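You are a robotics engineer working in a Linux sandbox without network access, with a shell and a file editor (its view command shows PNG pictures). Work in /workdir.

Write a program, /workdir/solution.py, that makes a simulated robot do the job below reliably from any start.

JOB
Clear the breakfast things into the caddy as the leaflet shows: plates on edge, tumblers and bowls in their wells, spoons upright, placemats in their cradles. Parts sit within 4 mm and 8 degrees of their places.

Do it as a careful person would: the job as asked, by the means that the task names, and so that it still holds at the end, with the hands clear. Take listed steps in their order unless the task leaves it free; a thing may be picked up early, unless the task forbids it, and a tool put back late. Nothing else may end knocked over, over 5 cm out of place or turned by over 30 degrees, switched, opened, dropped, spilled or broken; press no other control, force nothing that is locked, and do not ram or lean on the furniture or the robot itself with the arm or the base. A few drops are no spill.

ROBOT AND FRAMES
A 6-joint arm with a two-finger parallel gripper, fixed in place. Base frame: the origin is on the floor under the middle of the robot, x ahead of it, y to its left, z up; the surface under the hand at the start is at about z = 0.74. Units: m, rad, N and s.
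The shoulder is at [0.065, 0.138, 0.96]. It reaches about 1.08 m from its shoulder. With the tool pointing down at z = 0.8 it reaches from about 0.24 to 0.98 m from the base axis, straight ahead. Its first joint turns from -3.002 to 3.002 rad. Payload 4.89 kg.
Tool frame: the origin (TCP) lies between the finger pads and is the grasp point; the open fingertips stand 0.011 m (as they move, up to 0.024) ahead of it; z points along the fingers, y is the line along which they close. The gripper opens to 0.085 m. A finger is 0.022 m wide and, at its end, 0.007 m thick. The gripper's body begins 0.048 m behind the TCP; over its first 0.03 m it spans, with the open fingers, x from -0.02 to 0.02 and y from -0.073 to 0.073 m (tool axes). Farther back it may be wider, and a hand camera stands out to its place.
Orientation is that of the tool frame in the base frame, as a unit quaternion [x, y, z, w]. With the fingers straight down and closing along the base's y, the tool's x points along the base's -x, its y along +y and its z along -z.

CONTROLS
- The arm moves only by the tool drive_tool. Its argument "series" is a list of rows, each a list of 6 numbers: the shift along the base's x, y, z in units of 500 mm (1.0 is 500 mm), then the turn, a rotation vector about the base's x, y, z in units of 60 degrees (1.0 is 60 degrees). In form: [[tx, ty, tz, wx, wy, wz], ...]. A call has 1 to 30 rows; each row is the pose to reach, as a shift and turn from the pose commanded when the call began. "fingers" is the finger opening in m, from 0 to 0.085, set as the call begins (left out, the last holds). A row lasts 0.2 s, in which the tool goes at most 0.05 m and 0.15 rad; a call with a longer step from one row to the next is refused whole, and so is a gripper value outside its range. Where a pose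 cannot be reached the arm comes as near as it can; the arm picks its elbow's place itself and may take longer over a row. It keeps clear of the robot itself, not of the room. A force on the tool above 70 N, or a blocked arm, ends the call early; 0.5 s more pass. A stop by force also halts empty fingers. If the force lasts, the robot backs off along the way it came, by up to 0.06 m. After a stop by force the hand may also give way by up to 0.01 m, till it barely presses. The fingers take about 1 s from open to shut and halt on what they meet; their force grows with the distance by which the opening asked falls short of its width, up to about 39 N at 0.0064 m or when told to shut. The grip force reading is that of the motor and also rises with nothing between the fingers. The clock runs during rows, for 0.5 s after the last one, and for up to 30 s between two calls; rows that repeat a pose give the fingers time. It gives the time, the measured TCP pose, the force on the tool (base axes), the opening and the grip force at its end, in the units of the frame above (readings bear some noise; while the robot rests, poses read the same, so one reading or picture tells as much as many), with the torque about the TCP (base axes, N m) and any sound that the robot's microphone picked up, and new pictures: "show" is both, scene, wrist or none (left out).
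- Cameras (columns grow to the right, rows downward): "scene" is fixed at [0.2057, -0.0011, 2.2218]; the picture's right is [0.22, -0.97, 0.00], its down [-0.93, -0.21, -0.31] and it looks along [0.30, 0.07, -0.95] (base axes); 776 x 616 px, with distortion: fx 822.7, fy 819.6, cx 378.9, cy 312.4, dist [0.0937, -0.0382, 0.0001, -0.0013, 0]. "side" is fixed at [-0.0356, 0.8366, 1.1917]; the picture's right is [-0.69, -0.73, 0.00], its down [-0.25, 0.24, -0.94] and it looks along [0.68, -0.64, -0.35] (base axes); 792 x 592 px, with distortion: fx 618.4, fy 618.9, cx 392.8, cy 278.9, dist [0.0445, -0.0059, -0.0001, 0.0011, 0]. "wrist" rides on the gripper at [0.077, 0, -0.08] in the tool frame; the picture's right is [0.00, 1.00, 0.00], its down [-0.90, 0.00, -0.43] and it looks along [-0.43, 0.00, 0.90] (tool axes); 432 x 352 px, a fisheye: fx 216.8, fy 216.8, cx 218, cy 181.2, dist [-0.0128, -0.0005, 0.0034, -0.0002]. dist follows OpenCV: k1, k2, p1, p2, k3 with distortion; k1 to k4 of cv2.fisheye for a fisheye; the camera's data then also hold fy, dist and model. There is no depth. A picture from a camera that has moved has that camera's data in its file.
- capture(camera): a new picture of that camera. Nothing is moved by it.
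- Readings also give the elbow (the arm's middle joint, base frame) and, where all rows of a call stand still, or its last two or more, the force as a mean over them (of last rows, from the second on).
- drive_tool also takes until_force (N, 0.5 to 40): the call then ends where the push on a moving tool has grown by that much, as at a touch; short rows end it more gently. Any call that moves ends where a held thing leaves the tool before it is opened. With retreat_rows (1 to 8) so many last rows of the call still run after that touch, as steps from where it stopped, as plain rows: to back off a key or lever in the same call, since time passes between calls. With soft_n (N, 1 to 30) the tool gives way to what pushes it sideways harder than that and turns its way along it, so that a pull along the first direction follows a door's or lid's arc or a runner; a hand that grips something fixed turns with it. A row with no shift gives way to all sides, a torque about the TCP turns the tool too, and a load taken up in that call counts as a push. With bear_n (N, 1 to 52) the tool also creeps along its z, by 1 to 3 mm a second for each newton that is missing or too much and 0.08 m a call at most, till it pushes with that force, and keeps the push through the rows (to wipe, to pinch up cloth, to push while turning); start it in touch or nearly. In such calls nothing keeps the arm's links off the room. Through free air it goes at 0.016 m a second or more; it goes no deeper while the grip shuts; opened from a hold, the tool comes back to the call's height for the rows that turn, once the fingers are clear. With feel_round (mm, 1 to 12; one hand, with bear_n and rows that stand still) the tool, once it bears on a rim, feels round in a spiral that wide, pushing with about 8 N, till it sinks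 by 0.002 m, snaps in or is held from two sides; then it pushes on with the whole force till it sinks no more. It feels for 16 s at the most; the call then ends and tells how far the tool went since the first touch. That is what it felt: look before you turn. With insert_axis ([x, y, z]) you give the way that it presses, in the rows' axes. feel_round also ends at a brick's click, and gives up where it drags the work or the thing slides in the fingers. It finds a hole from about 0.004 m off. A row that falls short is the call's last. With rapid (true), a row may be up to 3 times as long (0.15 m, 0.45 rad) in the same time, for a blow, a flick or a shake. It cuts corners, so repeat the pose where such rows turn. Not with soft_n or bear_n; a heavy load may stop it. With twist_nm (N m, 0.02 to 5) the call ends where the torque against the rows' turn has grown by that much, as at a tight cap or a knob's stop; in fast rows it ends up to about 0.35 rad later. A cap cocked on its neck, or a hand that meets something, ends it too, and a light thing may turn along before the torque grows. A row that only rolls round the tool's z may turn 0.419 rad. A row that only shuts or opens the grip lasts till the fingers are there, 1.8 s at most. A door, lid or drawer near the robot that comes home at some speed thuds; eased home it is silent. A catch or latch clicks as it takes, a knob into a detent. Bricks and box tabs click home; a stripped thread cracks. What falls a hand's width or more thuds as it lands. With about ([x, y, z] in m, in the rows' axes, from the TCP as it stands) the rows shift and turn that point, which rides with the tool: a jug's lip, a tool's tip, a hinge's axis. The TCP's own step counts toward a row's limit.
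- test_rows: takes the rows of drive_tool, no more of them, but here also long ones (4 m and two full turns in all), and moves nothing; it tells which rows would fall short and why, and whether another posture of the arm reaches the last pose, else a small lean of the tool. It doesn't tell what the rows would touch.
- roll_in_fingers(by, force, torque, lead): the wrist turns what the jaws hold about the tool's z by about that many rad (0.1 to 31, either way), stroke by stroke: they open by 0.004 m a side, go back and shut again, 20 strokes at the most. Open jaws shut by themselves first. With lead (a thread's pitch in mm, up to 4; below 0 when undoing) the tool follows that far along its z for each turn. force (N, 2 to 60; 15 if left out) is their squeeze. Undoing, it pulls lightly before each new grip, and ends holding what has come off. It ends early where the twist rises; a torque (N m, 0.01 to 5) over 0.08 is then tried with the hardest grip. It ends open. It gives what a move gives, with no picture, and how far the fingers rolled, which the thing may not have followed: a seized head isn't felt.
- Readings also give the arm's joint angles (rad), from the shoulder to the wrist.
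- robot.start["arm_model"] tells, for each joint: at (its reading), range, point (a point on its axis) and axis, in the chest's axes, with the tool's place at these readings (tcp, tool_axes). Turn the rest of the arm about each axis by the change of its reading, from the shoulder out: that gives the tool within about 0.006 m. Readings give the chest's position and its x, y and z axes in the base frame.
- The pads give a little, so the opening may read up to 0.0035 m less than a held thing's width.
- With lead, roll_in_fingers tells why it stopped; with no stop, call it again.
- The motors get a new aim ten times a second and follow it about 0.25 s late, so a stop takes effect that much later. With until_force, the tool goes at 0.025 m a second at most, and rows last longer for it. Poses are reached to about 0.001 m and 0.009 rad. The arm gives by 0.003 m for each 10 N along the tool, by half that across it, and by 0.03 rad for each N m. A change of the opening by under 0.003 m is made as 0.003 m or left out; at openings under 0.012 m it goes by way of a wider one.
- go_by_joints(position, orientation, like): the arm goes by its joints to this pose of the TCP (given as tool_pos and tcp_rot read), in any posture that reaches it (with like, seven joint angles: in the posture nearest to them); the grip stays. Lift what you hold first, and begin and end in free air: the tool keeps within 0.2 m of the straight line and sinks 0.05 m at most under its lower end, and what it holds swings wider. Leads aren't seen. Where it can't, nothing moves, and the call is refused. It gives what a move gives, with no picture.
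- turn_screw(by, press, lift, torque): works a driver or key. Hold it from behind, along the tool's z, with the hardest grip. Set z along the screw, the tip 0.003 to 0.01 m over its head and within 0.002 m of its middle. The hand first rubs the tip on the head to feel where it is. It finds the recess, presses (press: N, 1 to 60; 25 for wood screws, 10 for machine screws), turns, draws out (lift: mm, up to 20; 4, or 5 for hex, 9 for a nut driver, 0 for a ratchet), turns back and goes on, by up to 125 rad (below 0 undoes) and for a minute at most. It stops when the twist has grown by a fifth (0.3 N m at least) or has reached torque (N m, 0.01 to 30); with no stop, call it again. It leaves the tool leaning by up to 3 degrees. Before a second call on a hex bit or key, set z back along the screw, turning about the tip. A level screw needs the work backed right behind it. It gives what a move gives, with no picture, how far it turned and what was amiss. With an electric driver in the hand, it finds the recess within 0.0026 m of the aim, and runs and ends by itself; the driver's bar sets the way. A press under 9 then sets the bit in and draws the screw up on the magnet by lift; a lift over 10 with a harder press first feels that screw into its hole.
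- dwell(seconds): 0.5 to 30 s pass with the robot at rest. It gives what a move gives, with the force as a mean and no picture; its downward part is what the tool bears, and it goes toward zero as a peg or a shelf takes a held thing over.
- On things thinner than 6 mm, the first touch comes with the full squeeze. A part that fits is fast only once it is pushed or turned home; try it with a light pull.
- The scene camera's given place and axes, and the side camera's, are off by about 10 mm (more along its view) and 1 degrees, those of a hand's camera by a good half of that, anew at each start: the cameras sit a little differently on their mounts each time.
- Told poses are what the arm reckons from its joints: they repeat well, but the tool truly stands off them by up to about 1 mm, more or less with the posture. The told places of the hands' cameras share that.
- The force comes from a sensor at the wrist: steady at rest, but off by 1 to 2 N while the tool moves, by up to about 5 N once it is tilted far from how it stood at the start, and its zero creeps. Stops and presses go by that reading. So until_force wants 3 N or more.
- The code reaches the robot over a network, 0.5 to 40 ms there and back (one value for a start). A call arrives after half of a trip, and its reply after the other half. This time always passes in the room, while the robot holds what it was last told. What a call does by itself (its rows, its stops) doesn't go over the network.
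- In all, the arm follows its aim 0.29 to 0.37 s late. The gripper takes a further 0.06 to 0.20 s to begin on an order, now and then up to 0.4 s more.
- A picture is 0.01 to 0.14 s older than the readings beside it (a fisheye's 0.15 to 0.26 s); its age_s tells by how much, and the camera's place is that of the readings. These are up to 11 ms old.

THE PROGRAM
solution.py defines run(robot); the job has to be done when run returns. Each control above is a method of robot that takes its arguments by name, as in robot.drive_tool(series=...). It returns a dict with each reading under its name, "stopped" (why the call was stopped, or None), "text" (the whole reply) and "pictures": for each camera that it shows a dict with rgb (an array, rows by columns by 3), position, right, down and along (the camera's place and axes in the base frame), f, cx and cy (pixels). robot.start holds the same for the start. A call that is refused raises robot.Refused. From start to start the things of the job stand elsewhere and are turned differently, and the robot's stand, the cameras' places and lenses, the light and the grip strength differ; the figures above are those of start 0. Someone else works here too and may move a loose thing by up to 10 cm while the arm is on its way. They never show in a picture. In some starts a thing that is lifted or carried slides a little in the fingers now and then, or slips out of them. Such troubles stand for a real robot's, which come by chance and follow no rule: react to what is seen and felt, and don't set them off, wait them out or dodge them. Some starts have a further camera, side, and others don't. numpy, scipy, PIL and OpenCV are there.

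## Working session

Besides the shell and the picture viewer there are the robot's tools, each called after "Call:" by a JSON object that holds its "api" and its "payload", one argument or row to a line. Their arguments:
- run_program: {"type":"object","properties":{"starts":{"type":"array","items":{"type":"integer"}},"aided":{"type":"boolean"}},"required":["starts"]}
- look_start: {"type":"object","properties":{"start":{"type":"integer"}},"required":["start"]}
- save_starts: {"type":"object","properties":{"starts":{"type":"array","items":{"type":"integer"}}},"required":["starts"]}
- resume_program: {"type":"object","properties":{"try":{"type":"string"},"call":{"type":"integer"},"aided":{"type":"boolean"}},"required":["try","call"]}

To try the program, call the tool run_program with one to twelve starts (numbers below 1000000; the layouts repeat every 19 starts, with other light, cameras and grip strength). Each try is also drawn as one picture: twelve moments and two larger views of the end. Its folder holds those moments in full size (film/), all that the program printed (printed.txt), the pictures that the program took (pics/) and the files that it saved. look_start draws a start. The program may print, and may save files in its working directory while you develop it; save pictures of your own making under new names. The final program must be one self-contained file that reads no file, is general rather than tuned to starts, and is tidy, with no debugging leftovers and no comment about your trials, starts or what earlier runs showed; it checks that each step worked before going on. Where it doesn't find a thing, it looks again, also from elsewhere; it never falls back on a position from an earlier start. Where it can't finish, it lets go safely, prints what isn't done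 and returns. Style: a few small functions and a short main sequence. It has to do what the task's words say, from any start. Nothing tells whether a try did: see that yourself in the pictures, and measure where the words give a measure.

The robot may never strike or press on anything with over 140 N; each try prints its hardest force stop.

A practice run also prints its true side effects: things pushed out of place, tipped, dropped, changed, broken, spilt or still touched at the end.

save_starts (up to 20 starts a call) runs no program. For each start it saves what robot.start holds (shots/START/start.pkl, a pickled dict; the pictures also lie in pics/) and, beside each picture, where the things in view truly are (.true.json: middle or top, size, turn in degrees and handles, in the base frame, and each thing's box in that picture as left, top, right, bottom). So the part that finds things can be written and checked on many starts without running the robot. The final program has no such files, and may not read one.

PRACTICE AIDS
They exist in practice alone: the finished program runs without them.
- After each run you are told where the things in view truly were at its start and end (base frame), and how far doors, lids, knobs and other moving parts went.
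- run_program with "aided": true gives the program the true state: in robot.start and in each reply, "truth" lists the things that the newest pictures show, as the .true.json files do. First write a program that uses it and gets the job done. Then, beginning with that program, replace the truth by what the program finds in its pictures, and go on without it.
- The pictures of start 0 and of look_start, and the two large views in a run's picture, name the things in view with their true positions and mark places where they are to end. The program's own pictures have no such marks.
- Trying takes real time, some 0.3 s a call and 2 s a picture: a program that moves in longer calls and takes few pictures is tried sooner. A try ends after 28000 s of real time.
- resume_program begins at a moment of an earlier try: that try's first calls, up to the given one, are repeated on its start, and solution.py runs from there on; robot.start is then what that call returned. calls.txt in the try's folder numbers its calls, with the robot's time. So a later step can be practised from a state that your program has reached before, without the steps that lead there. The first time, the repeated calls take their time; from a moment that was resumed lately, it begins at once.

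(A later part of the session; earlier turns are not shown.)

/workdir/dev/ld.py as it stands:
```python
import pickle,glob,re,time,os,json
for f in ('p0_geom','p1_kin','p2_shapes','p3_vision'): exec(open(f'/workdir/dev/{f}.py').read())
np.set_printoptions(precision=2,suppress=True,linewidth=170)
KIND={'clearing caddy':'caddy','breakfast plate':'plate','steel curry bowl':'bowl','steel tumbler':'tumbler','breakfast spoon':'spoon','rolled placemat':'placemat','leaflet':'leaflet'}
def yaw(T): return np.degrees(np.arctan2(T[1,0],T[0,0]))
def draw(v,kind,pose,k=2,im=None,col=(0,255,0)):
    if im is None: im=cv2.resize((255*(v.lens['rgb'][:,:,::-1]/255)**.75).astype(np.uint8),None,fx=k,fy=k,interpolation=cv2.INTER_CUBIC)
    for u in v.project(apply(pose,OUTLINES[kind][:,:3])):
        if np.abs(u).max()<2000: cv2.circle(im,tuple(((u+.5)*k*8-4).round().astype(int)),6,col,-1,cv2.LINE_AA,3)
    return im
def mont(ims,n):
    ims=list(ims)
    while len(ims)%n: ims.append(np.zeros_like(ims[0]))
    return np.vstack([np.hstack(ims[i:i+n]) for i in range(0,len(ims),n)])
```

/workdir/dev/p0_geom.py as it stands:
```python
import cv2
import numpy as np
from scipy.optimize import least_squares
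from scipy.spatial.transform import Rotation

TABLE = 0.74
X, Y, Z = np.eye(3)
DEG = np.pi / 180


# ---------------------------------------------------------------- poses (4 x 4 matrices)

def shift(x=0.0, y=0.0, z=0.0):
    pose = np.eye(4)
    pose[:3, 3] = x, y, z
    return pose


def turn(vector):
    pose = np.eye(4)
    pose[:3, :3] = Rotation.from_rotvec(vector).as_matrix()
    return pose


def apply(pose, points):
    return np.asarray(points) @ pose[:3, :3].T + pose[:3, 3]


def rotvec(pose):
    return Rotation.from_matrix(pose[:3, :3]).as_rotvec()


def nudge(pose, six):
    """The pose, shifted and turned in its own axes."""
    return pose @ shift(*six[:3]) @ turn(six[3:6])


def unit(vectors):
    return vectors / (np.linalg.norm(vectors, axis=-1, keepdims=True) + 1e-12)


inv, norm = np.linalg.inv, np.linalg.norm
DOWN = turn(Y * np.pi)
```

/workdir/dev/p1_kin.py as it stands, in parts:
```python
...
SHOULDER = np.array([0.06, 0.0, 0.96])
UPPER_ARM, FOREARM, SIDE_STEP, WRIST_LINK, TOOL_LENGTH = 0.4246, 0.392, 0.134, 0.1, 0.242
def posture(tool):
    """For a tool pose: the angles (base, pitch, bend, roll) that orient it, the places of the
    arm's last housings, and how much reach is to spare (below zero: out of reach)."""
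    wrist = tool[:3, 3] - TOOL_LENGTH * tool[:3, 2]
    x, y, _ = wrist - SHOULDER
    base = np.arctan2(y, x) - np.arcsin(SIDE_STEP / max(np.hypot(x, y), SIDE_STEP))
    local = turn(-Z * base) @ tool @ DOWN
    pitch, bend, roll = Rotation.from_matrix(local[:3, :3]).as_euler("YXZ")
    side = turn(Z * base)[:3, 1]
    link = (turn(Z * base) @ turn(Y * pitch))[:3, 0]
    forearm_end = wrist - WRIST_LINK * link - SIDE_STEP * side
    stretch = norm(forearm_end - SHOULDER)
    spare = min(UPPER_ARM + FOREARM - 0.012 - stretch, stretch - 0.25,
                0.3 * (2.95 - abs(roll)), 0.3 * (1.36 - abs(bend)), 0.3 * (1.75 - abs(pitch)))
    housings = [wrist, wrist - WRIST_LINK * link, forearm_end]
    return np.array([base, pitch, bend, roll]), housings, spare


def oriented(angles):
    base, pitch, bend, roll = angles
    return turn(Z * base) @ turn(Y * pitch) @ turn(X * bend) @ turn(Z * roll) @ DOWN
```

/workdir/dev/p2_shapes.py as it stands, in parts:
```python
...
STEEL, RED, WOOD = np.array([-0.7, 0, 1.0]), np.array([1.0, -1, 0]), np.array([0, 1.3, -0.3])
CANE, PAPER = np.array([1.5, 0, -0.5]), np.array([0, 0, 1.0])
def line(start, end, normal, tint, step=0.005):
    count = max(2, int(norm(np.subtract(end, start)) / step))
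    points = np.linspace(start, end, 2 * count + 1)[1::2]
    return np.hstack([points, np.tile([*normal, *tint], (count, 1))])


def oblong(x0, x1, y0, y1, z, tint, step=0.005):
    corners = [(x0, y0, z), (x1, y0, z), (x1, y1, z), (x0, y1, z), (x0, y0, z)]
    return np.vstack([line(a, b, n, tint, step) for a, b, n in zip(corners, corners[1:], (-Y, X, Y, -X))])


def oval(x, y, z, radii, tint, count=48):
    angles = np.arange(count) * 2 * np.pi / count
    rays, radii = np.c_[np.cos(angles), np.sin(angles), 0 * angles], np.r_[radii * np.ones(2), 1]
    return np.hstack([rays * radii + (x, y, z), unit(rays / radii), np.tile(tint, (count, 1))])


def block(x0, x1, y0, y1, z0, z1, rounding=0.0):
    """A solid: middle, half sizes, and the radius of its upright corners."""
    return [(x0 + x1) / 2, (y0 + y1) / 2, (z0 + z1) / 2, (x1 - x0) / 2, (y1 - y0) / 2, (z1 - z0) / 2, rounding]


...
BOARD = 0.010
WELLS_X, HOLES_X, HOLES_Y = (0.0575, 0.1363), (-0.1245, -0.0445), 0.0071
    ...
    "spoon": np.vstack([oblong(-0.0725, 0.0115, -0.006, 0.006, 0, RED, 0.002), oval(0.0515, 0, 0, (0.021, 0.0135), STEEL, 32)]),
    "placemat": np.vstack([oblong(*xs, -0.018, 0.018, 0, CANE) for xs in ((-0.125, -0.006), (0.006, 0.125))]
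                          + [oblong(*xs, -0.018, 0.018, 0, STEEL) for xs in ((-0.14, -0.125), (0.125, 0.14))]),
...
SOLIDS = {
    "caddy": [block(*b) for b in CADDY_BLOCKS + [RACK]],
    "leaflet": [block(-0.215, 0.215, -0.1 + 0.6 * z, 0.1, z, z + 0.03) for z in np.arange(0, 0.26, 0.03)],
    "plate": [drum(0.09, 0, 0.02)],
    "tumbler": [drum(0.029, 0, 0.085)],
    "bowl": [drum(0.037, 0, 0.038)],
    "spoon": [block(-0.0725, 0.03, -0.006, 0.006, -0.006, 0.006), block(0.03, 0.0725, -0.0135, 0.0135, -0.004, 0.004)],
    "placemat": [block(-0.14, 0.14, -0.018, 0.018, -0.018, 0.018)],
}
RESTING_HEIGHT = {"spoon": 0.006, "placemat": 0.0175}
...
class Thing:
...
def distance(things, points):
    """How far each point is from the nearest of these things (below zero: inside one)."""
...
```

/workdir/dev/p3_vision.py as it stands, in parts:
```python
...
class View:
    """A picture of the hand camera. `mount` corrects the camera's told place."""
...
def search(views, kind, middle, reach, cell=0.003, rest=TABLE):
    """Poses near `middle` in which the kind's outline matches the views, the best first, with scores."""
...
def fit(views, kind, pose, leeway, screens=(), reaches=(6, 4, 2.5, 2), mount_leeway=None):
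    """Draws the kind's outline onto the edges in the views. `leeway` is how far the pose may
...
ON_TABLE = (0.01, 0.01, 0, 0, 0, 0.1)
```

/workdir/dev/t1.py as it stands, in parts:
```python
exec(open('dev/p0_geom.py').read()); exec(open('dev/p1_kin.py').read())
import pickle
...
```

View /workdir/v/a.png

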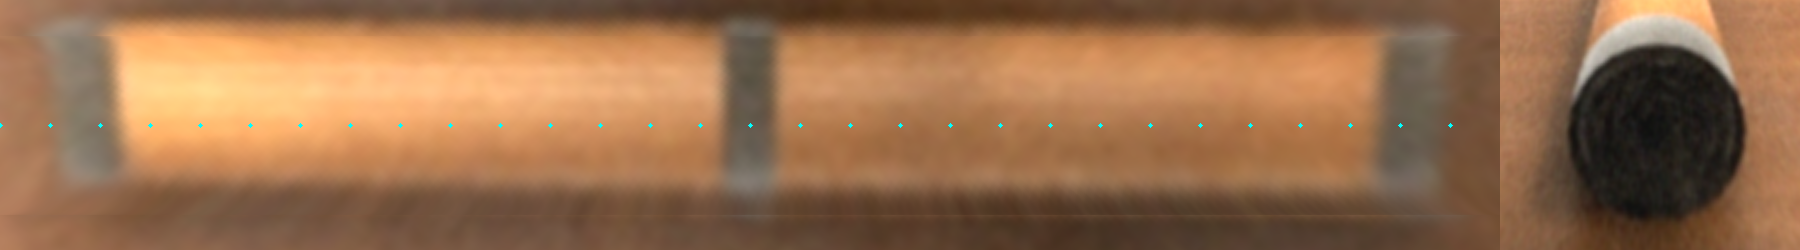

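```bash
cd /workdir; python3 - <<'E'
s=open('dev/p2_shapes.py').read()
a=s.index('    "placemat": np.vstack([oblong(*xs'); b=s.index('}\nSOLIDS')
s=s[:a]+'''    "placemat": np.vstack([line((-0.125, 0.0175 * s, 0), (0.125, 0.0175 * s, 0), Y * s, CANE) for s in (-1, 1)]
                          + [line((x * s, -0.007, 0.017), (x * s, 0.007, 0.017), X * s * side, -STEEL, 0.0015)
                             for s in (-1, 1) for x, side in ((0.005, -1), (0.126, 1))]),
'''+s[b:]
open('dev/p2_shapes.py','w').write(s)
s=open('dev/p1_kin.py').read()
s=s.replace('''stretch - 0.25,''','''stretch - 0.2,''').replace('''    housings = [wrist, wrist - WRIST_LINK * link, forearm_end]
''','''    aim = (forearm_end - SHOULDER) / stretch
    lift = np.arccos(np.clip((UPPER_ARM ** 2 + stretch ** 2 - FOREARM ** 2) / (2 * UPPER_ARM * stretch), -1, 1))
    elbow = SHOULDER + UPPER_ARM * (aim * np.cos(lift) + np.cross(aim, side) * np.sin(lift))
    housings = [wrist, wrist - WRIST_LINK * link, *np.linspace(forearm_end, elbow, 5)[:3]]
''')
s=s[:s.index('def oriented')]+'''def fingertips(opening):
    """How far the fingertips stand ahead of the TCP."""
    return np.sqrt(0.05715 ** 2 - (opening / 2 - 0.0052) ** 2) - 0.0325


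def balls(tool, opening):
    """Balls (x, y, z, radius) that cover the fingers, the hand, its camera and the forearm."""
    tip, pad = fingertips(opening), opening / 2
    hand = [(0, 0, z, 0.045) for z in (-0.095, -0.13, -0.165)] + [(0.085, 0, -0.088, 0.026), (-0.04, 0, -0.1, 0.025)]
    for s in (-1, 1):
        hand += [(x, s * (pad + 0.002), tip - back, 0.005) for x in (-0.006, 0.006) for back in (0.005, 0.015)]
        hand += [(0, s * (pad + 0.004), tip - 0.028, 0.012), (0, s * (pad + 0.011), tip - 0.046, 0.017),
                 (0, s * (0.047 + 0.17 * pad), -0.045 - 0.5 * pad, 0.019), (0, s * (0.025 + 0.6 * pad), -0.035, 0.019)]
    hand = np.array(hand)
    return np.vstack([np.c_[apply(tool, hand[:, :3]), hand[:, 3]], np.c_[posture(tool)[1], np.full(5, 0.065)]])


def clearance(tool, opening, things):
    """The least gap between the arm and the things, or the table (which only fingers may near)."""
    covers = balls(tool, opening)
    bulky = covers[covers[:, 3] > 0.018]
    return min((distance(things, covers[:, :3]) - covers[:, 3]).min(), (bulky[:, 2] - bulky[:, 3]).min() - TABLE)


'''
open('dev/p1_kin.py','w').write(s)
E
cat > dev/p4_hand.py <<'E'
# ---------------------------------------------------------------- moving

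class Setback(Exception):
    """A step did not work."""


def between(start, end, shares, pivot=np.eye(4)):
    """Poses on the way from start to end. The pivot (tool axes) goes straight, and the turn about
    the vertical goes the way round that the wrist allows."""
    swing = (posture(end)[0] - posture(start)[0])[[0, 3]].sum()
    rest = rotvec(turn(-Z * swing) @ end @ inv(start))
    a, b = start @ pivot, end @ pivot
    facing = shift(*-a[:3, 3]) @ a
    return [shift(*(a + t * (b - a))[:3, 3]) @ turn(Z * swing * t) @ turn(rest * t) @ facing @ inv(pivot) for t in shares]


def within_reach(tool):
    """The pose, drawn in toward the shoulder if it lies a little too far out."""
    inward = unit((SHOULDER - tool[:3, 3]) * (1, 1, 0))
    return max((shift(*inward * d) @ tool for d in np.arange(0, 0.09, 0.01)), key=lambda p: min(posture(p)[2], 0))


def route(start, end, opening, things, load):
    """The lowest arch from start to end that keeps the arm and its load clear of the things."""
    pivot = np.eye(4) if load is None else load.pose @ shift(*SOLIDS[load.kind][0][:3])
    level = between(start, end, np.linspace(0, 1, 21), pivot)
    heights = np.array([(pose @ pivot)[2, 3] for pose in level])
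    best = -np.inf, None
    for top in np.arange(heights.min(), heights.max() + 0.25, 0.015):
        raised = [shift(z=max(top - h, 0)) @ pose for pose, h in zip(level, heights)]
        gaps = []
        path = [start] + [within_reach(pose) for pose in raised] + [end]
        for index, pose in enumerate(path[1:-1]):
            gap = clearance(pose, opening, things)
            if load is not None:
                points = apply(pose @ load.pose, surface(load.kind))
                gap = min(gap, distance(things, points).min(), points[:, 2].min() - TABLE)
            gaps.append(min(gap + 0.012 * (index in (0, 20)), 0.02 + 5 * posture(pose)[2]))
        if min(gaps) > 0.018:
            return path
        best = max(best, (min(gaps), path), key=lambda b: b[0])
    if best[0] < 0.002:
        raise Setback("no clear way for the arm")
    return best[1]


def surface(kind):
    """Points that span a thing's solids."""
    points = []
    for *middle, x, y, z, rounding in SOLIDS[kind]:
        rim = oval(0, 0, 0, x, Z, 20) if rounding else oblong(-x, x, -y, y, 0, Z, 0.015)
        points += [rim[:, :3] + middle + Z * h for h in (-z, 0, z)]
    return np.vstack(points)


class Hand:
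    def __init__(self, robot):
        self.robot, self.mount = robot, np.zeros(6)
        self.note(robot.start)

    def note(self, reply):
        self.pose = shift(*reply["tool_pos"]) @ turn(Rotation.from_quat(reply["tcp_rot"]).as_rotvec())
        self.opening, self.stopped = reply["width"], reply["stopped"]

    def follow(self, path, pace=0.035, **options):
        """Goes through the poses, at most `pace` metres a row. Tells whether it got to the end."""
        path = [self.pose] + path
        turns = [rotvec(b @ inv(a)) for a, b in zip(path, path[1:])]
        lengths = [max(norm((b - a)[:3, 3]), 0.3 * norm(w)) + 1e-9 for a, b, w in zip(path, path[1:], turns)]
        marks = np.r_[0, np.cumsum(lengths)]
        count = int(marks[-1] / pace) + 1
        poses = []
        for where in np.interp(np.arange(1, count + 1) / count, marks / marks[-1], np.arange(len(path))):
            i = min(int(where), len(turns) - 1)
            poses.append(turn(turns[i] * (where - i)) @ path[i])
            poses[-1][:3, 3] = (path[i] + (where - i) * (path[i + 1] - path[i]))[:3, 3]
        while poses:
            rows = [[*(pose - self.pose)[:3, 3] / 0.5, *rotvec(pose @ inv(self.pose)) / (60 * DEG)] for pose in poses[:25]]
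            poses = poses[25:]
            self.note(self.robot.drive_tool(series=rows + rows[-1:], **options))
            if self.stopped or norm((self.pose - path[0])[:3, 3] * 0) > 0.01:
                return False
        return True

    def move(self, goal, pace=0.02):
        if not self.follow([goal], pace):
            raise Setback(self.stopped)

    def feel(self, goal, force=5.0, pace=0.002):
        """Creeps toward the goal until something pushes back. Returns how far short it ended."""
        self.follow([goal], pace, until_force=force)
        return norm((self.pose - goal)[:3, 3])

    def travel(self, goal, things, load=None):
        path = route(self.pose, goal, self.opening, things, load)
        if not self.follow(path[1:], 0.04 if load is None else 0.025):
            raise Setback(self.stopped)

    def fingers(self, opening):
        self.note(self.robot.drive_tool(series=[[0.0] * 6] * 3, fingers=opening))

    def look(self):
        return View(self.robot.capture(camera="wrist")["pictures"]["wrist"], self.opening, self.mount)


E
cat > dev/p5_job.py <<'E'
# ---------------------------------------------------------------- places and grips

ORDER = ("plate", "tumbler", "bowl", "spoon", "placemat")
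PLACES = {  # in the caddy's axes, in the order of filling
    "plate": [shift(-0.085, y + 0.01, BOARD + 0.09) @ turn(X * 90 * DEG) for y in (0.1062, 0.0743)],
    "tumbler": [shift(x, 0.094, BOARD) for x in WELLS_X],
    "bowl": [shift(x, 0.016, BOARD) for x in WELLS_X],
    "spoon": [shift(x, HOLES_Y, BOARD + 0.0725) @ turn(-Y * 90 * DEG) for x in HOLES_X],
    "placemat": [shift(0, y, BOARD + 0.0175) for y in (-0.0538, -0.1057)],
}
HOVER = {"plate": 0.09, "tumbler": 0.036, "bowl": 0.036, "spoon": 0.052, "placemat": 0.04}
OPENING = {"plate": 0.014, "tumbler": 0.078, "bowl": 0.018, "spoon": 0.028, "placemat": 0.05}
HELD_WIDTH = {"plate": 0.002, "tumbler": 0.057, "bowl": 0.002, "spoon": 0.012, "placemat": 0.035}


def spins(axis, degrees):
    return [turn(axis * d * DEG) for d in degrees]


ANY, BOTH = range(0, 360, 15), (0, 180)
PICK_SPINS = {"plate": spins(Z, ANY), "tumbler": spins(Z, ANY), "bowl": spins(Z, ANY),
              "spoon": spins(Z, [0]), "placemat": spins(Z, BOTH)}
PUT_SPINS = {**PICK_SPINS, "plate": spins(Z, (0, -15, 15)), "spoon": spins(X, ANY)}


def grips(kind):
    """The tool poses, in a thing's own axes, in which it may be held, each with its drawback."""
    tip = fingertips(HELD_WIDTH[kind])
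    if kind in ("plate", "bowl"):  # pinched by the wall
        radius, height, flare, depth = (0.0888, 0.02, 22, 0.014) if kind == "plate" else (0.0358, 0.038, 16, 0.02)
        wall = shift(0, radius, height) @ turn(-X * flare * DEG) @ DOWN @ shift(z=depth - tip)
        return [(wall @ flip, 0) for flip in spins(Z, BOTH)]
    if kind == "tumbler":
        return [(shift(z=0.075) @ DOWN @ turn(-Y * lean * DEG), lean) for lean in (0, 15, 30)]
    if kind == "spoon":  # slanted, so that the handle stands out toward the camera
        return [(shift(-0.004, 0, -0.005) @ DOWN @ turn(Y * 40 * DEG) @ shift(-0.011, 0, -tip), 0)]
    return [(shift(z=-0.010) @ DOWN @ shift(z=-tip), 0)]


def merit(tool, opening, things):
    """How good a tool pose is; below zero it is out of reach or touches something."""
    angles, _, spare = posture(tool)
    if spare < 0:
        return spare - 1
    gap = clearance(tool, opening, things)
    return gap - 0.002 if gap < 0.002 else min(gap, 0.02) + 0.4 * min(spare, 0.04) + 0.0005 * (np.pi - abs(angles[3]))


def backed(tool, by=0.07):
    return tool @ shift(z=-by)


def choose(thing, place, others):
    """The best way to take the thing and to set it in its place: a grip and the place's spin."""
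    kind, options = thing.kind, []
    opening = OPENING[kind]
    for grip, drawback in grips(kind):
        takes = [(min(merit(backed(thing.pose @ s @ grip, by), opening, others) for by in (0, 0.07)), s) for s in PICK_SPINS[kind]]
        puts = [(min(merit(pose, opening, others) for pose in (place @ s @ grip, backed(place @ s @ grip, 0.03),
                                                                 shift(z=HOVER[kind]) @ place @ s @ grip)), s) for s in PUT_SPINS[kind]]
        for a, take in (t for t in takes if t[0] > 0):
            for b, put in (p for p in puts if p[0] > 0):
                swing = norm(rotvec(place @ put @ inv(thing.pose @ take)))
                options.append((a + b - 0.0002 * drawback - 0.002 * swing - (kind == "plate") * 0.03 * norm(rotvec(put)), take, grip, put))
    if not options:
        raise Setback("no grip on the %s is in reach" % kind)
    return max(options, key=lambda option: option[0])[1:]


# ---------------------------------------------------------------- the job

def aimed_at(point, yaw, tilt=0, away=0.27):
    """A tool pose whose camera has the point in the free part of its picture."""
    facing = turn(Z * (np.arctan2(point[1], point[0]) + yaw * DEG)) @ turn(-Y * tilt * DEG) @ DOWN
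    return shift(*point) @ facing @ shift(-0.077, 0, 0.08) @ shift(*away * np.array([0.35, 0, -0.937]))


def survey(hand):
    hand.fingers(0.085)
    views = []
    for bearing, radius in ((-38, 0.55), (4, 0.5), (46, 0.55), (36, 0.83), (4, 0.83), (-30, 0.83)):
        hand.travel(turn(Z * bearing * DEG) @ shift(radius, 0, 1.1) @ DOWN, [])
        views.append(hand.look())
    return views


def find_caddy(hand, views, leaflet):
    caddy = Thing("caddy", search(views, "caddy", (0.7, 0.05), (0.35, 0.45), cell=0.004)[0][1])
    close = []
    for yaw, tilt in ((-100, 0), (0, 20), (90, 0), (160, 0)):
        hand.travel(within_reach(aimed_at(caddy.pose[:3, 3] + 0.03 * Z, yaw, tilt)), [leaflet])
        close.append(hand.look())
    for seen, reaches in ((views, (4, 3)), (views + close, (8, 6, 4)), (views + close, (3, 2, 1.5))):
        caddy.pose, share = fit(seen, "caddy", caddy.pose, ON_TABLE, [caddy], reaches, (0.006,) * 3 + (0.012,) * 3)
    return caddy


def find_things(views, known):
    things = []
    for kind in ("plate", "placemat", "bowl", "spoon", "tumbler"):
        for score, pose in search(views, kind, (0.75, 0.05), (0.45, 0.78)):
            if sum(t.kind == kind for t in things) < 2 and distance(known + things, apply(pose, surface(kind))).min() > -0.004:
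                things.append(Thing(kind, fit(views, kind, pose, ON_TABLE, reaches=(3, 2))[0]))
    return things


IN_HAND = {"plate": (0.004, 0.004, 0.004, 0.05, 0.05, 0), "tumbler": (0.004, 0.004, 0.004, 0.05, 0.05, 0),
           "bowl": (0.004, 0.004, 0.004, 0.05, 0.05, 0), "spoon": (0.004, 0.001, 0.001, 0, 0.03, 0.01),
           "placemat": (0.004, 0.001, 0.001, 0, 0.03, 0.01)}


def stow(hand, thing, place, others):
    kind = thing.kind
    for _ in range(3):
        take, grip, put = choose(thing, place, others)
        hand.fingers(OPENING[kind])
        hand.travel(backed(thing.pose @ take @ grip), others + [thing])
        view = hand.look()
        score, pose = search([view], kind, thing.pose[:2, 3], (0.12, 0.12), cell=0.002)[0]
        pose, share = fit([view], kind, thing.pose if norm((pose - thing.pose)[:2, 3]) < 0.006 else pose, ON_TABLE, others)
        moved = norm((pose - thing.pose)[:3, 3])
        print("  seen", round(score, 2), round(share, 2), "moved", round(moved * 1000, 1))
        thing.pose = pose
        if moved < 0.006:
            break
    grasp = thing.pose @ take @ grip
    hand.move(backed(grasp, 0.04))
    short = hand.feel(grasp, 6, 0.004)
    hand.fingers(0)
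    print("  grasp short", round(short * 1000, 1), "width", hand.opening)
    load = Thing(kind, inv(hand.pose) @ thing.pose @ take)

    def held(tag):
        pose, share = fit([hand.look()], kind, hand.pose @ load.pose, IN_HAND[kind], reaches=(10, 6, 4, 2.5, 2))
        off = inv(hand.pose @ load.pose) @ pose
        print("  held", tag, round(share, 2), (off[:3, 3] * 1000).round(1), (rotvec(off) / DEG).round(1), hand.opening)
        return inv(hand.pose) @ pose

    held("table")
    hand.move(shift(z=0.025) @ hand.pose, 0.008)
    held("lifted")
    hand.travel(shift(z=HOVER[kind]) @ place @ put @ inv(load.pose), others, load)
    load.pose = held("hover")
    goal = place @ put @ inv(load.pose)
    hand.move(shift(z=HOVER[kind]) @ goal)
    held("hover2")
    short = hand.feel(shift(z=-0.002) @ goal)
    print("  put short", round(short * 1000, 1), hand.stopped)
    held("seated")
    hand.fingers(OPENING[kind])
    hand.move(backed(hand.pose, 0.045), 0.008)
    thing.pose = place
    hand.look()


def run(robot):
    hand = Hand(robot)
    views = survey(hand)
    leaflet = Thing("leaflet", search(views, "leaflet", (0.95, 0.0), (0.3, 0.5))[0][1])
    caddy = find_caddy(hand, views, leaflet)
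    things = find_things(views, [caddy, leaflet])
    for kind in ORDER:
        for place, thing in zip(PLACES[kind], [t for t in things if t.kind == kind]):
            print(kind, thing.pose[:3, 3].round(3))
            try:
                stow(hand, thing, caddy.pose @ place, [caddy, leaflet] + [t for t in things if t is not thing])
            except Setback as why:
                print("  SETBACK", why)
                hand.look()
    hand.travel(aimed_at(caddy.pose[:3, 3] + 0.1 * Z, 0), things + [caddy, leaflet])
    hand.look()
E
cat > dev/harness.py <<'E'


# ======== development harness
import pickle as _pk, traceback as _tb
_run = run
class _Proxy:
    def __init__(s, robot): s._r = robot; s.start = robot.start; s.Refused = robot.Refused; s.log = []; s.n = 0; s.last = robot.start
    def __getattr__(s, name):
        f = getattr(s._r, name)
        def call(**k):
            s.n += 1
            r = f(**k)
            if name == 'capture':
                s.log.append(dict(n=s.n, pic=r['pictures'][k['camera']], tool_pos=s.last['tool_pos'], tcp_rot=s.last['tcp_rot'], width=s.last['width'], truth=r.get('truth'), mount=_H[-1].mount.copy() if _H else None))
                print('    [pic %d call %d]' % (len(s.log) - 1, s.n))
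            elif 'tool_pos' in r:
                s.last = r
                extra = [l for l in r['text'].split('\n') if l.split(':')[0] not in ('time_s', 'tool_pos', 'tcp_rot', 'force', 'mean force', 'wrist_torque', 'width', 'grasp_force', 'joint angles', 'elbow', "joints allow a turn about the tool's z of", 'chest position', 'chest axes')]
                if extra: print('    [call %d] %s F=%s w=%s' % (s.n, ' | '.join(extra), r['force'], r['width']))
            return r
        return call
_H = []
_init = Hand.__init__
def _init2(self, robot): _init(self, robot); _H.append(self)
Hand.__init__ = _init2
def run(robot):
    np.set_printoptions(suppress=True, linewidth=200)
    p = _Proxy(robot)
    import sys, io
    out = sys.stdout; sys.stdout = open('trace.txt', 'w', buffering=1)
    try: _run(p)
    except Exception: _tb.print_exc(file=sys.stdout); print('CRASH', file=out)
    finally:
        sys.stdout = out
        _pk.dump(p.log, open('log.pkl', 'wb'))
E
cat > dev/build.sh <<'E'
#!/bin/bash
cd /workdir/dev; cat p0_geom.py p1_kin.py p2_shapes.py p3_vision.py p4_hand.py p5_job.py $@ > ../solution.py; python3 -c "import ast;ast.parse(open('../solution.py').read())"
E
chmod +x dev/build.sh; dev/build.sh harness.py; sed -i "s/'p3_vision'):/'p3_vision','p4_hand','p5_job'):/" dev/ld.py; python3 - <<'E'
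exec(open('dev/ld.py').read())
for k in ORDER:
    for g,_ in grips(k): print(k,g[:3,3]*1000,'z',g[:3,2],'x',g[:3,0], 'low %.1f'%(1000*(apply(g,[(x,s*(OPENING[k]/2+.007),fingertips(HELD_WIDTH[k])) for x in(-.011,.011) for s in (-1,1)])[:,2].min()+RESTING_HEIGHT.get(k,0))))
print(fingertips(.085),fingertips(0))
E
```

```text
plate [-0.   92.73 29.73] z [ 0.   -0.37 -0.93] x [-1. -0. -0.] low 1.8
plate [-0.   92.73 29.73] z [ 0.   -0.37 -0.93] x [1. 0. 0.] low 1.8
tumbler [ 0.  0. 75.] z [ 0.  0. -1.] x [-1.  0. -0.] low 55.3
tumbler [ 0.  0. 75.] z [ 0.26  0.   -0.97] x [-0.97  0.   -0.26] low 53.1
tumbler [ 0.  0. 75.] z [ 0.5   0.   -0.87] x [-0.87  0.   -0.5 ] low 52.5
bowl [-0.   37.04 42.32] z [ 0.   -0.28 -0.96] x [-1. -0. -0.] low 14.4
bowl [-0.   37.04 42.32] z [ 0.   -0.28 -0.96] x [1. 0. 0.] low 14.4
spoon [20.27  0.    6.81] z [-0.64  0.   -0.77] x [-0.77  0.    0.64] low -13.1
placemat [-0.    0.   13.31] z [ 0.  0. -1.] x [-1.  0. -0.] low 7.5
0.010799336022622792 0.024412937896404537
```

```bash
cd /workdir; sed -i 's/turn(Y \* 40 \* DEG) @ shift(-0.011, 0, -tip)/turn(Y * 40 * DEG) @ shift(0.011, 0, -tip)/' dev/p5_job.py; sed -i 's/ or norm((self.pose - path\[0\])\[:3, 3\] \* 0) > 0.01:/:/' dev/p4_hand.py; dev/build.sh harness.py
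```

```text
(no output)
```

Call:
{"api": "run_program", "payload": {
  "starts": [14],
  "aided": true
}}

```text
start 14: the program ran to its end; ended at 36 s after 19 calls; force stops 0; side effects: none; picture: runs/006_start14/film.png
truly, at the start (base frame, m): clearing caddy middle [0.658, 0.07, 0.784], turned -90.0 degrees; breakfast plate middle [0.557, 0.36, 0.75], turned 90.0 degrees; steel curry bowl middle [0.713, 0.348, 0.759], turned -85.0 degrees; steel tumbler middle [0.903, 0.305, 0.782], turned -118.0 degrees; breakfast spoon middle [0.805, 0.378, 0.746], turned 79.0 degrees; rolled placemat middle [0.663, 0.556, 0.757], turned 0.0 degrees; breakfast plate middle [0.575, -0.235, 0.75], turned -20.0 degrees; steel curry bowl middle [0.735, -0.185, 0.759], turned -90.0 degrees; steel tumbler middle [0.753, -0.293, 0.782], turned -89.0 degrees; breakfast spoon middle [0.825, -0.261, 0.746], turned -88.0 degrees; rolled placemat middle [0.61, -0.408, 0.757], turned 1.0 degrees; leaflet middle [0.98, 0.014, 0.873], turned -94.0 degrees
truly, at the end (base frame, m): clearing caddy middle [0.658, 0.07, 0.784], turned -90.0 degrees; breakfast plate middle [0.557, 0.36, 0.75], turned 90.0 degrees; steel curry bowl middle [0.713, 0.348, 0.759], turned -85.0 degrees; steel tumbler middle [0.903, 0.305, 0.782], turned -118.0 degrees; breakfast spoon middle [0.805, 0.378, 0.746], turned 79.0 degrees; rolled placemat middle [0.663, 0.556, 0.757], turned 0.0 degrees; breakfast plate middle [0.575, -0.235, 0.75], turned -20.0 degrees; steel curry bowl middle [0.735, -0.185, 0.759], turned -90.0 degrees; steel tumbler middle [0.753, -0.293, 0.782], turned -89.0 degrees; breakfast spoon middle [0.825, -0.261, 0.746], turned -88.0 degrees; rolled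 placemat middle [0.61, -0.408, 0.757], turned 1.0 degrees; leaflet middle [0.98, 0.014, 0.873], turned -94.0 degrees
CRASH
```

```bash
cd /workdir; grep -v '\[pic' $(ls -d runs/*|tail -1)/trace.txt | cut -c1-250
```

```text
Traceback (most recent call last):
  File "solution.py", line 616, in run
    try: _run(p)
         ~~~~^^^
  File "solution.py", line 574, in run
    caddy = find_caddy(hand, views, leaflet)
  File "solution.py", line 505, in find_caddy
    hand.travel(within_reach(aimed_at(caddy.pose[:3, 3] + 0.03 * Z, yaw, tilt)), [leaflet])
    ~~~~~~~~~~~^^^^^^^^^^^^^^^^^^^^^^^^^^^^^^^^^^^^^^^^^^^^^^^^^^^^^^^^^^^^^^^^^^^^^^^^^^^^
  File "solution.py", line 404, in travel
    path = route(self.pose, goal, self.opening, things, load)
  File "solution.py", line 352, in route
    raise Setback("no clear way for the arm")
<run_path>.Setback: no clear way for the arm
```

```bash
cd /workdir; sed -i 's/for yaw, tilt in ((-100, 0), (0, 20), (90, 0), (160, 0)):/for yaw, tilt in ((-160, 0), (-80, 0), (0, 20), (100, 0)):/' dev/p5_job.py
cat >> dev/ld.py <<'E'
LEAF={0:(.998,.002,-85),1:(.979,-.137,-86),2:(1.003,-.209,-95),3:(1.103,-.152,-85),4:(1.057,-.067,-86),5:(.931,-.026,-86),6:(1.054,-.19,-90),7:(.941,-.077,-99),8:(.891,-.156,-93),9:(.862,-.247,-91),11:(.884,-.047,-99),12:(1.023,.01,-98),13:(1.1,-.105,-93),15:(.999,-.131,-90),17:(.945,-.053,-88),14:(.98,.014,-94),10:(.98,-.09,-88),16:(.94,-.05,-92),18:(.95,0,-93)}
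def layout(s):
    T=[Thing(KIND[t['name']],shift(*t['centre'][:2],TABLE+RESTING_HEIGHT.get(KIND[t['name']],0))@turn(Z*t['yaw']*DEG)) for t in json.load(open(f'/workdir/shots/{s}/pics/000_scene.true.json'))['things'] if t['name']!='leaflet']
    return T[0],Thing('leaflet',shift(*LEAF[s][:2],TABLE)@turn(Z*LEAF[s][2]*DEG)),T[1:]
E
cat > dev/t4.py <<'E'
exec(open('dev/ld.py').read())
import sys
for s in map(int,sys.argv[1:]):
    caddy,leaf,things=layout(s); cur=shift(.6,0,1.05)@DOWN; o=f'{s}:'; t0=time.time()
    for kind in ORDER:
        for place,th in zip(PLACES[kind],[t for t in things if t.kind==kind]):
            place=caddy.pose@place; others=[caddy,leaf]+[t for t in things if t is not th]; st='choose'
            try:
                take,grip,put=choose(th,place,others); g=th.pose@take@grip; st='go'
                route(cur,backed(g),OPENING[kind],others+[th],None); st='carry'
                load=Thing(kind,inv(grip)); p=route(shift(z=.025)@g,shift(z=HOVER[kind])@place@put@grip,HELD_WIDTH[kind],others,load)
                low=max(apply(q@load.pose,surface(kind))[:,2].min() for q in p)-TABLE
                o+=' %s %.0f/%.0f h%.0f'%(kind[:4],1000*clearance(g,OPENING[kind],others),1000*clearance(place@put@grip,OPENING[kind],others),low*1000)
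                cur=backed(place@put@grip,.045)
            except Setback as e: o+=f' {kind[:4]} **{st}**'
            th.pose=place
    print(o,'%.0fs'%(time.time()-t0))
E
python3 dev/t4.py 0 2 4 6 8 10 12 14 16 18 > v/o1.txt & python3 dev/t4.py 1 3 5 7 9 11 13 15 17; wait; cat v/o1.txt
```

```text
1: plat 32/65 h190 plat 23/15 h235 tumb 69/19 h220 tumb 52/28 h70 bowl **choose** bowl **choose** spoo **choose** spoo 29/14 h160 plac 47/4 h220 plac **choose** 7s
3: plat 22/65 h190 plat 26/15 h220 tumb 20/19 h220 tumb 54/20 h70 bowl **choose** bowl **choose** spoo **choose** spoo **choose** plac 47/4 h220 plac **choose** 6s
5: plat 28/65 h190 plat 32/15 h235 tumb 38/19 h220 tumb 43/28 h70 bowl **choose** bowl **choose** spoo 35/14 h235 spoo 26/14 h160 plac 47/4 h175 plac **choose** 9s
7: plat 24/65 h190 plat 22/15 h205 tumb 73/19 h190 tumb 58/28 h70 bowl **choose** bowl **choose** spoo **choose** spoo 26/14 h175 plac 47/4 h175 plac **choose** 6s
9: plat 27/65 h190 plat 29/15 h190 tumb 77/19 h220 tumb 39/28 h70 bowl **choose** bowl **choose** spoo 35/14 h250 spoo **choose** plac 47/4 h220 plac **choose** 7s
11: plat 32/65 h190 plat 32/15 h220 tumb 91/19 h55 tumb 40/28 h175 bowl **choose** bowl **choose** spoo 35/14 h115 spoo **choose** plac 47/4 h70 plac **choose** 6s
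13: plat 20/65 h190 plat 21/15 h190 tumb 23/19 h220 tumb 45/28 h70 bowl **choose** bowl **choose** spoo **choose** spoo **choose** plac **choose** plac **choose** 4s
15: plat 28/65 h190 plat 25/15 h190 tumb 18/24 h220 tumb 47/28 h70 bowl **choose** bowl **choose** spoo **choose** spoo **choose** plac 47/4 h175 plac **choose** 5s
17: plat 29/65 h190 plat 32/15 h295 tumb 36/19 h100 tumb 65/28 h115 bowl **choose** bowl **choose** spoo **choose** spoo **choose** plac 47/4 h54 plac **choose** 5s
0: plat 26/65 h190 plat 32/15 h295 tumb 54/19 h145 tumb 20/37 h220 bowl **choose** bowl **choose** spoo **choose** spoo 35/14 h265 plac 47/4 h54 plac **choose** 7s
2: plat 28/65 h190 plat 32/15 h250 tumb 48/24 h220 tumb 39/28 h70 bowl **choose** bowl **choose** spoo 35/14 h220 spoo **choose** plac 47/4 h175 plac **choose** 7s
4: plat 28/65 h190 plat 22/15 h190 tumb 56/24 h220 tumb 56/28 h70 bowl **choose** bowl **choose** spoo **choose** spoo 32/14 h160 plac 47/4 h175 plac **choose** 6s
6: plat 32/65 h190 plat 22/15 h190 tumb 26/23 h205 tumb 56/28 h55 bowl **choose** bowl **choose** spoo **choose** spoo **choose** plac 47/4 h220 plac **choose** 6s
8: plat 32/65 h190 plat 32/15 h190 tumb 25/19 h55 tumb 45/28 h115 bowl **choose** bowl **choose** spoo 27/14 h250 spoo **choose** plac 47/4 h220 plac **choose** 6s
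10: plat 26/65 h190 plat 25/15 h190 tumb 54/24 h205 tumb 47/28 h70 bowl **choose** bowl **choose** spoo 25/14 h190 spoo 18/14 h160 plac 47/4 h220 plac **choose** 7s
12: plat 29/65 h190 plat 24/15 h190 tumb 57/19 h220 tumb 56/28 h70 bowl **choose** bowl **choose** spoo **choose** spoo **choose** plac 47/4 h220 plac **choose** 5s
14: plat 32/65 h190 plat 22/15 h190 tumb 29/24 h205 tumb 56/28 h70 bowl **choose** bowl **choose** spoo **choose** spoo **choose** plac 47/4 h220 plac **choose** 5s
16: plat 23/65 h190 plat 21/15 h235 tumb 21/19 h205 tumb 36/28 h70 bowl **choose** bowl **choose** spoo **choose** spoo **choose** plac 47/4 h205 plac **choose** 6s
18: plat 32/65 h190 plat 20/15 h190 tumb 20/24 h220 tumb 54/28 h70 bowl **choose** bowl **choose** spoo **choose** spoo 23/14 h160 plac 47/4 h130 plac **choose** 5s
```

```bash
cd /workdir; python3 - <<'E'
s=open('dev/p4_hand.py').read()
a=s.index('def within_reach'); b=s.index('def surface')
s=s[:a]+'''def within_reach(tool):
    """The pose, drawn in toward the shoulder if it lies a little too far out."""
    inward = unit((SHOULDER - tool[:3, 3]) * (1, 1, 0))
    nearer = (shift(*inward * d) @ tool for d in np.arange(0, 0.09, 0.01))
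    return next((pose for pose in nearer if posture(pose)[2] > -0.002), tool)


def route(start, end, opening, things, load):
    """A low way from start to end that keeps the arm and its load clear of the things."""
    pivot = np.eye(4) if load is None else load.pose @ shift(*SOLIDS[load.kind][0][:3])
    cargo = np.zeros((0, 3)) if load is None else apply(load.pose, surface(load.kind))
    shares, lifts = np.linspace(0, 1, 25), np.arange(0, 0.35, 0.01)
    sideways = unit(np.cross(Z, (end @ pivot - start @ pivot)[:3, 3]))
    level, ways = between(start, end, shares, pivot), []
    for bow in (0,) if load is None else (0, -0.06, 0.06, -0.12, 0.12):
        path = [within_reach(shift(*sideways * bow * np.sin(np.pi * t)) @ pose) for t, pose in zip(shares, level)]
        gaps = np.array([clearance(pose, opening, things, cargo, lifts) for pose in path])
        wanted = np.minimum(np.minimum(gaps[0, 0] + 0.15 * shares, gaps[-1, 0] + 0.15 * (1 - shares)), 0.022)
        rise = np.array([lifts[gap >= want - 0.002].min(initial=1) for gap, want in zip(gaps, np.maximum(wanted, 0))])
        rise = np.max([rise, np.r_[rise[1:], 0], np.r_[0, rise[:-1]]], 0)
        rise = np.minimum(np.maximum.accumulate(rise), np.maximum.accumulate(rise[::-1])[::-1])
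        path = [within_reach(shift(z=up) @ pose) for up, pose in zip(rise, path)]
        if min(posture(pose)[2] for pose in path) > -0.015:
            ways.append((rise.mean() + 0.5 * rise.max() + 0.2 * abs(bow), path))
    if not ways:
        raise Setback("no clear way for the arm")
    return min(ways, key=lambda way: way[0])[1] + [end]


'''+s[b:]
s=s.replace("self.follow(path[1:], 0.04","self.follow(path, 0.04")
open('dev/p4_hand.py','w').write(s)
s=open('dev/p1_kin.py').read()
s=s[:s.index('def clearance')]+'''def clearance(tool, opening, things, cargo=np.zeros((0, 3)), lifts=0.0):
    """The least gap from the arm and its cargo (points, tool axes) to the things and the table,
    with the tool raised by each of the lifts. The fingers themselves may near the table."""
    covers = np.vstack([balls(tool, opening), np.c_[apply(tool, cargo), np.zeros(len(cargo))]])
    middles, radii = covers[:, :3] + np.multiply.outer(lifts, Z)[..., None, :], covers[:, 3]
    near = [t for t in things if norm(covers[:, :2] - t.pose[:2, 3], axis=1).min() < 0.31]
    over_table = np.where((radii > 0) & (radii < 0.018), np.inf, middles[..., 2] - TABLE)
    return (np.minimum(distance(near, middles), over_table) - radii).min(-1)


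'''
open('dev/p1_kin.py','w').write(s)
s=open('dev/p2_shapes.py').read()
s=s.replace('''[block(-0.14, 0.14, -0.018, 0.018, -0.018, 0.018)]''','''[block(-0.14, 0.14, -y, y, -z, z) for y, z in ((0.0175, 0.008), (0.0135, 0.0135), (0.008, 0.0175))]''')
open('dev/p2_shapes.py','w').write(s)
s=open('dev/p5_job.py').read()
a=s.index('def grips'); b=s.index('# ---------------------------------------------------------------- the job')
s=s[:a]+'''def slanted(lean, roll=0):
    return DOWN @ turn(X * roll * DEG) @ turn(Y * lean * DEG)


def spoon_grip(along, lean, roll=0):
    """A grip on the handle with the fingers' lowest corner just above the table."""
    corners = [(x, y, fingertips(0.012)) for x in (-0.011, 0.011) for y in (-0.013, 0.013)]
    lowest = apply(slanted(lean, roll), corners)[:, 2].min()
    back = (-0.005 - lowest) / slanted(lean, roll)[2, 2]
    return shift(along) @ slanted(lean, roll) @ shift(z=back) @ shift(*(0.007 * np.sign(lean) * slanted(lean)[0, :3]))


def grips(kind):
    """The tool poses, in a thing's own axes, in which it may be held, each with its drawback."""
    tip = fingertips(HELD_WIDTH[kind])
    if kind == "plate":  # pinched by its flared wall
        wall = shift(0, 0.0888, 0.02) @ turn(-X * 22 * DEG) @ DOWN @ shift(z=0.014 - tip)
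        return [(wall @ flip, 0) for flip in spins(Z, BOTH)]
    if kind == "tumbler":
        return [(shift(z=0.075) @ slanted(-lean), lean) for lean in (0, 15, 30)]
    if kind == "bowl":
        return [(shift(z=0.038 - 0.0002 * lean) @ slanted(-lean) @ shift(z=0.015 - tip - 0.0004 * lean), lean) for lean in (0, 12, 24)]
    if kind == "spoon":  # slanted, so that the handle stands out toward the camera
        return [(shift(-0.004, 0, -0.005) @ slanted(40) @ shift(0.011, 0, -tip), 0)]
    return [(slanted(-lean) @ shift(z=0.011 - tip), lean) for lean in (0, 15, 30)]


def merit(tool, opening, things):
    """How good a tool pose is; below zero it is out of reach or touches something."""
    angles, _, spare = posture(tool)
    if spare < 0:
        return spare - 1
    gap = clearance(tool, opening, things)
    return gap - 0.001 if gap < 0.001 else min(gap, 0.02) + 0.4 * min(spare, 0.04) + 0.0005 * (np.pi - abs(angles[3]))


def backed(tool, by=0.07):
    return tool @ shift(z=-by)


def choose(thing, goals, holds, others):
    """The best way to take the thing and set it down: its spin, the grip and one of the goals."""
    kind, options = thing.kind, []
    for grip, drawback in holds:
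        takes = [(min(merit(backed(thing.pose @ s @ grip, by), OPENING[kind], others) for by in (0, 0.07)), s)
                 for s in PICK_SPINS[kind]]
        takes = [take for take in takes if take[0] > 0]
        for goal in goals if takes else []:
            put = min(merit(shift(z=up) @ backed(goal @ grip, by), RELEASE[kind], others)
                      for up, by in ((0.005, 0), (0, 0.04), (HOVER[kind], 0)))
            options += [(put + take - 0.0002 * drawback - 0.003 * norm(rotvec(goal @ inv(thing.pose @ spin))), spin, grip, goal)
                        for take, spin in takes if put > 0]
    return max(options, key=lambda option: option[0])[1:] if options else None


'''+s[b:]
a=s.index('def spoon_grip'); b=s.index('def grips')
s=s[:a]+s[b:]
s=s.replace('''"bowl": 0.018, "spoon": 0.028, "placemat": 0.05}''','''"bowl": 0.085, "spoon": 0.026, "placemat": 0.055}
RELEASE = {"plate": 0.014, "tumbler": 0.068, "bowl": 0.083, "spoon": 0.022, "placemat": 0.043}''').replace('"bowl": 0.002,','"bowl": 0.073,').replace('spins(Z, (0, -15, 15))','spins(Z, [0])')
s=s.replace('''        take, grip, put = choose(thing, place, others)
''','''        plan = choose(thing, [place @ s for s in PUT_SPINS[kind]], grips(kind), others)
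        if plan is None:
            raise Setback("no grip")
        take, grip, put = plan
''').replace('place @ put @','put @').replace('''    hand.fingers(OPENING[kind])
    hand.move(backed(hand.pose''','''    hand.fingers(RELEASE[kind])
    hand.move(backed(hand.pose''')
open('dev/p5_job.py','w').write(s)
s=open('dev/t4.py').read()
s=s.replace("take,grip,put=choose(th,place,others);","take,grip,put=choose(th,[place@q for q in PUT_SPINS[kind]],grips(kind),others);").replace("place@put@grip","put@grip").replace("except Setback as e","except (Setback,TypeError) as e").replace("clearance(put@grip,OPENING","clearance(shift(z=.005)@put@grip,RELEASE")
open('dev/t4.py','w').write(s)
E
export OMP_NUM_THREADS=1 OPENBLAS_NUM_THREADS=1; python3 dev/t4.py 0 2 4 6 8 10 12 14 16 18 > v/o1.txt & python3 dev/t4.py 1 3 5 7 9 11 13 15 17; wait; cat v/o1.txt; dev/build.sh harness.py
```

```text
1: plat 32/70 h123 plat 23/17 h120 tumb 74/22 h194 tumb 52/28 h68 bowl 20/9 h109 bowl 42/7 h64 spoo **choose** spoo 29/19 h75 plac 46/5 h120 plac 46/4 h76 20s
3: plat 29/70 h123 plat 32/17 h123 tumb 20/22 h125 tumb 59/22 h68 bowl 38/8 h76 bowl 27/7 h64 spoo **choose** spoo **choose** plac 44/4 h119 plac 46/4 h79 17s
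5: plat 28/70 h123 plat 21/17 h123 tumb 38/22 h193 tumb 43/28 h68 bowl 23/7 h181 bowl 43/7 h64 spoo 35/19 h85 spoo 26/19 h78 plac 46/5 h110 plac 46/4 h68 22s
7: plat 24/70 h123 plat 22/17 h123 tumb 73/22 h115 tumb 58/28 h68 bowl 42/8 h75 bowl 27/7 h64 spoo **choose** spoo 26/19 h119 plac 46/5 h110 plac 46/4 h76 20s
9: plat 27/70 h123 plat **choose** tumb 82/22 h194 tumb 45/28 h68 bowl 23/9 h139 bowl 31/7 h64 spoo 35/19 h118 spoo **choose** plac 46/5 h180 plac 46/4 h75 18s
11: plat 32/70 h123 plat 32/17 h120 tumb 91/22 h65 tumb 47/28 h125 bowl 55/10 h64 bowl 35/7 h80 spoo 35/19 h72 spoo **choose** plac 46/5 h77 plac 46/4 h65 19s
13: plat 21/70 h123 plat 23/17 h123 tumb 23/22 h184 tumb 51/28 h68 bowl 6/9 h125 bowl 54/7 h64 spoo **choose** spoo **choose** plac 44/4 h119 plac 46/4 h76 17s
15: plat 28/70 h123 plat 25/17 h123 tumb 17/22 h163 tumb 47/28 h68 bowl 54/8 h81 bowl 44/7 h64 spoo **choose** spoo **choose** plac 46/5 h120 plac 46/4 h68 17s
17: plat 29/70 h123 plat 22/17 h193 tumb 44/22 h64 tumb 68/28 h64 bowl 54/8 h64 bowl 52/7 h124 spoo **choose** spoo **choose** plac 46/5 h60 plac 46/4 h186 18s
0: plat 26/70 h123 plat 32/17 h223 tumb 60/21 h64 tumb 20/38 h125 bowl 51/10 h64 bowl 54/7 h124 spoo **choose** spoo 35/19 h185 plac 44/4 h60 plac 46/4 h215 20s
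2: plat 28/70 h123 plat 32/17 h120 tumb 48/25 h135 tumb 46/28 h68 bowl 40/8 h125 bowl 44/7 h64 spoo 35/19 h78 spoo **choose** plac 46/5 h130 plac 46/4 h76 19s
4: plat 20/70 h123 plat 22/17 h123 tumb 62/25 h185 tumb 56/28 h68 bowl 26/10 h140 bowl 47/7 h64 spoo **choose** spoo 32/19 h75 plac 46/5 h110 plac 46/4 h62 20s
6: plat 32/70 h123 plat 22/17 h123 tumb 26/22 h154 tumb 56/28 h64 bowl 19/9 h108 bowl 17/7 h124 spoo **choose** spoo **choose** plac 46/5 h120 plac 46/4 h68 18s
8: plat 32/70 h123 plat 32/17 h120 tumb 25/22 h64 tumb 51/28 h67 bowl 54/8 h125 bowl 42/7 h74 spoo 29/19 h118 spoo **choose** plac 46/5 h185 plac 46/4 h60 20s
10: plat 26/70 h123 plat 25/17 h123 tumb 54/25 h164 tumb 47/28 h68 bowl 27/9 h75 bowl 48/7 h64 spoo 31/19 h78 spoo 18/19 h75 plac 46/5 h120 plac 46/4 h62 21s
12: plat 29/70 h123 plat 24/17 h120 tumb 57/22 h194 tumb 56/28 h64 bowl 32/8 h75 bowl 28/7 h65 spoo **choose** spoo **choose** plac 46/5 h120 plac 46/4 h79 19s
14: plat 32/70 h123 plat 27/17 h123 tumb 29/25 h173 tumb 56/28 h68 bowl 28/8 h75 bowl 35/7 h64 spoo **choose** spoo **choose** plac 46/5 h120 plac 46/4 h68 18s
16: plat 23/70 h123 plat 25/17 h120 tumb 21/22 h134 tumb 36/28 h68 bowl 21/8 h98 bowl 46/7 h64 spoo **choose** spoo **choose** plac 46/5 h120 plac 46/4 h76 18s
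18: plat 32/70 h123 plat 20/17 h123 tumb 20/25 h192 tumb 54/28 h68 bowl 37/8 h75 bowl 40/7 h64 spoo **choose** spoo 23/19 h72 plac 46/5 h100 plac 46/4 h79 17s
```

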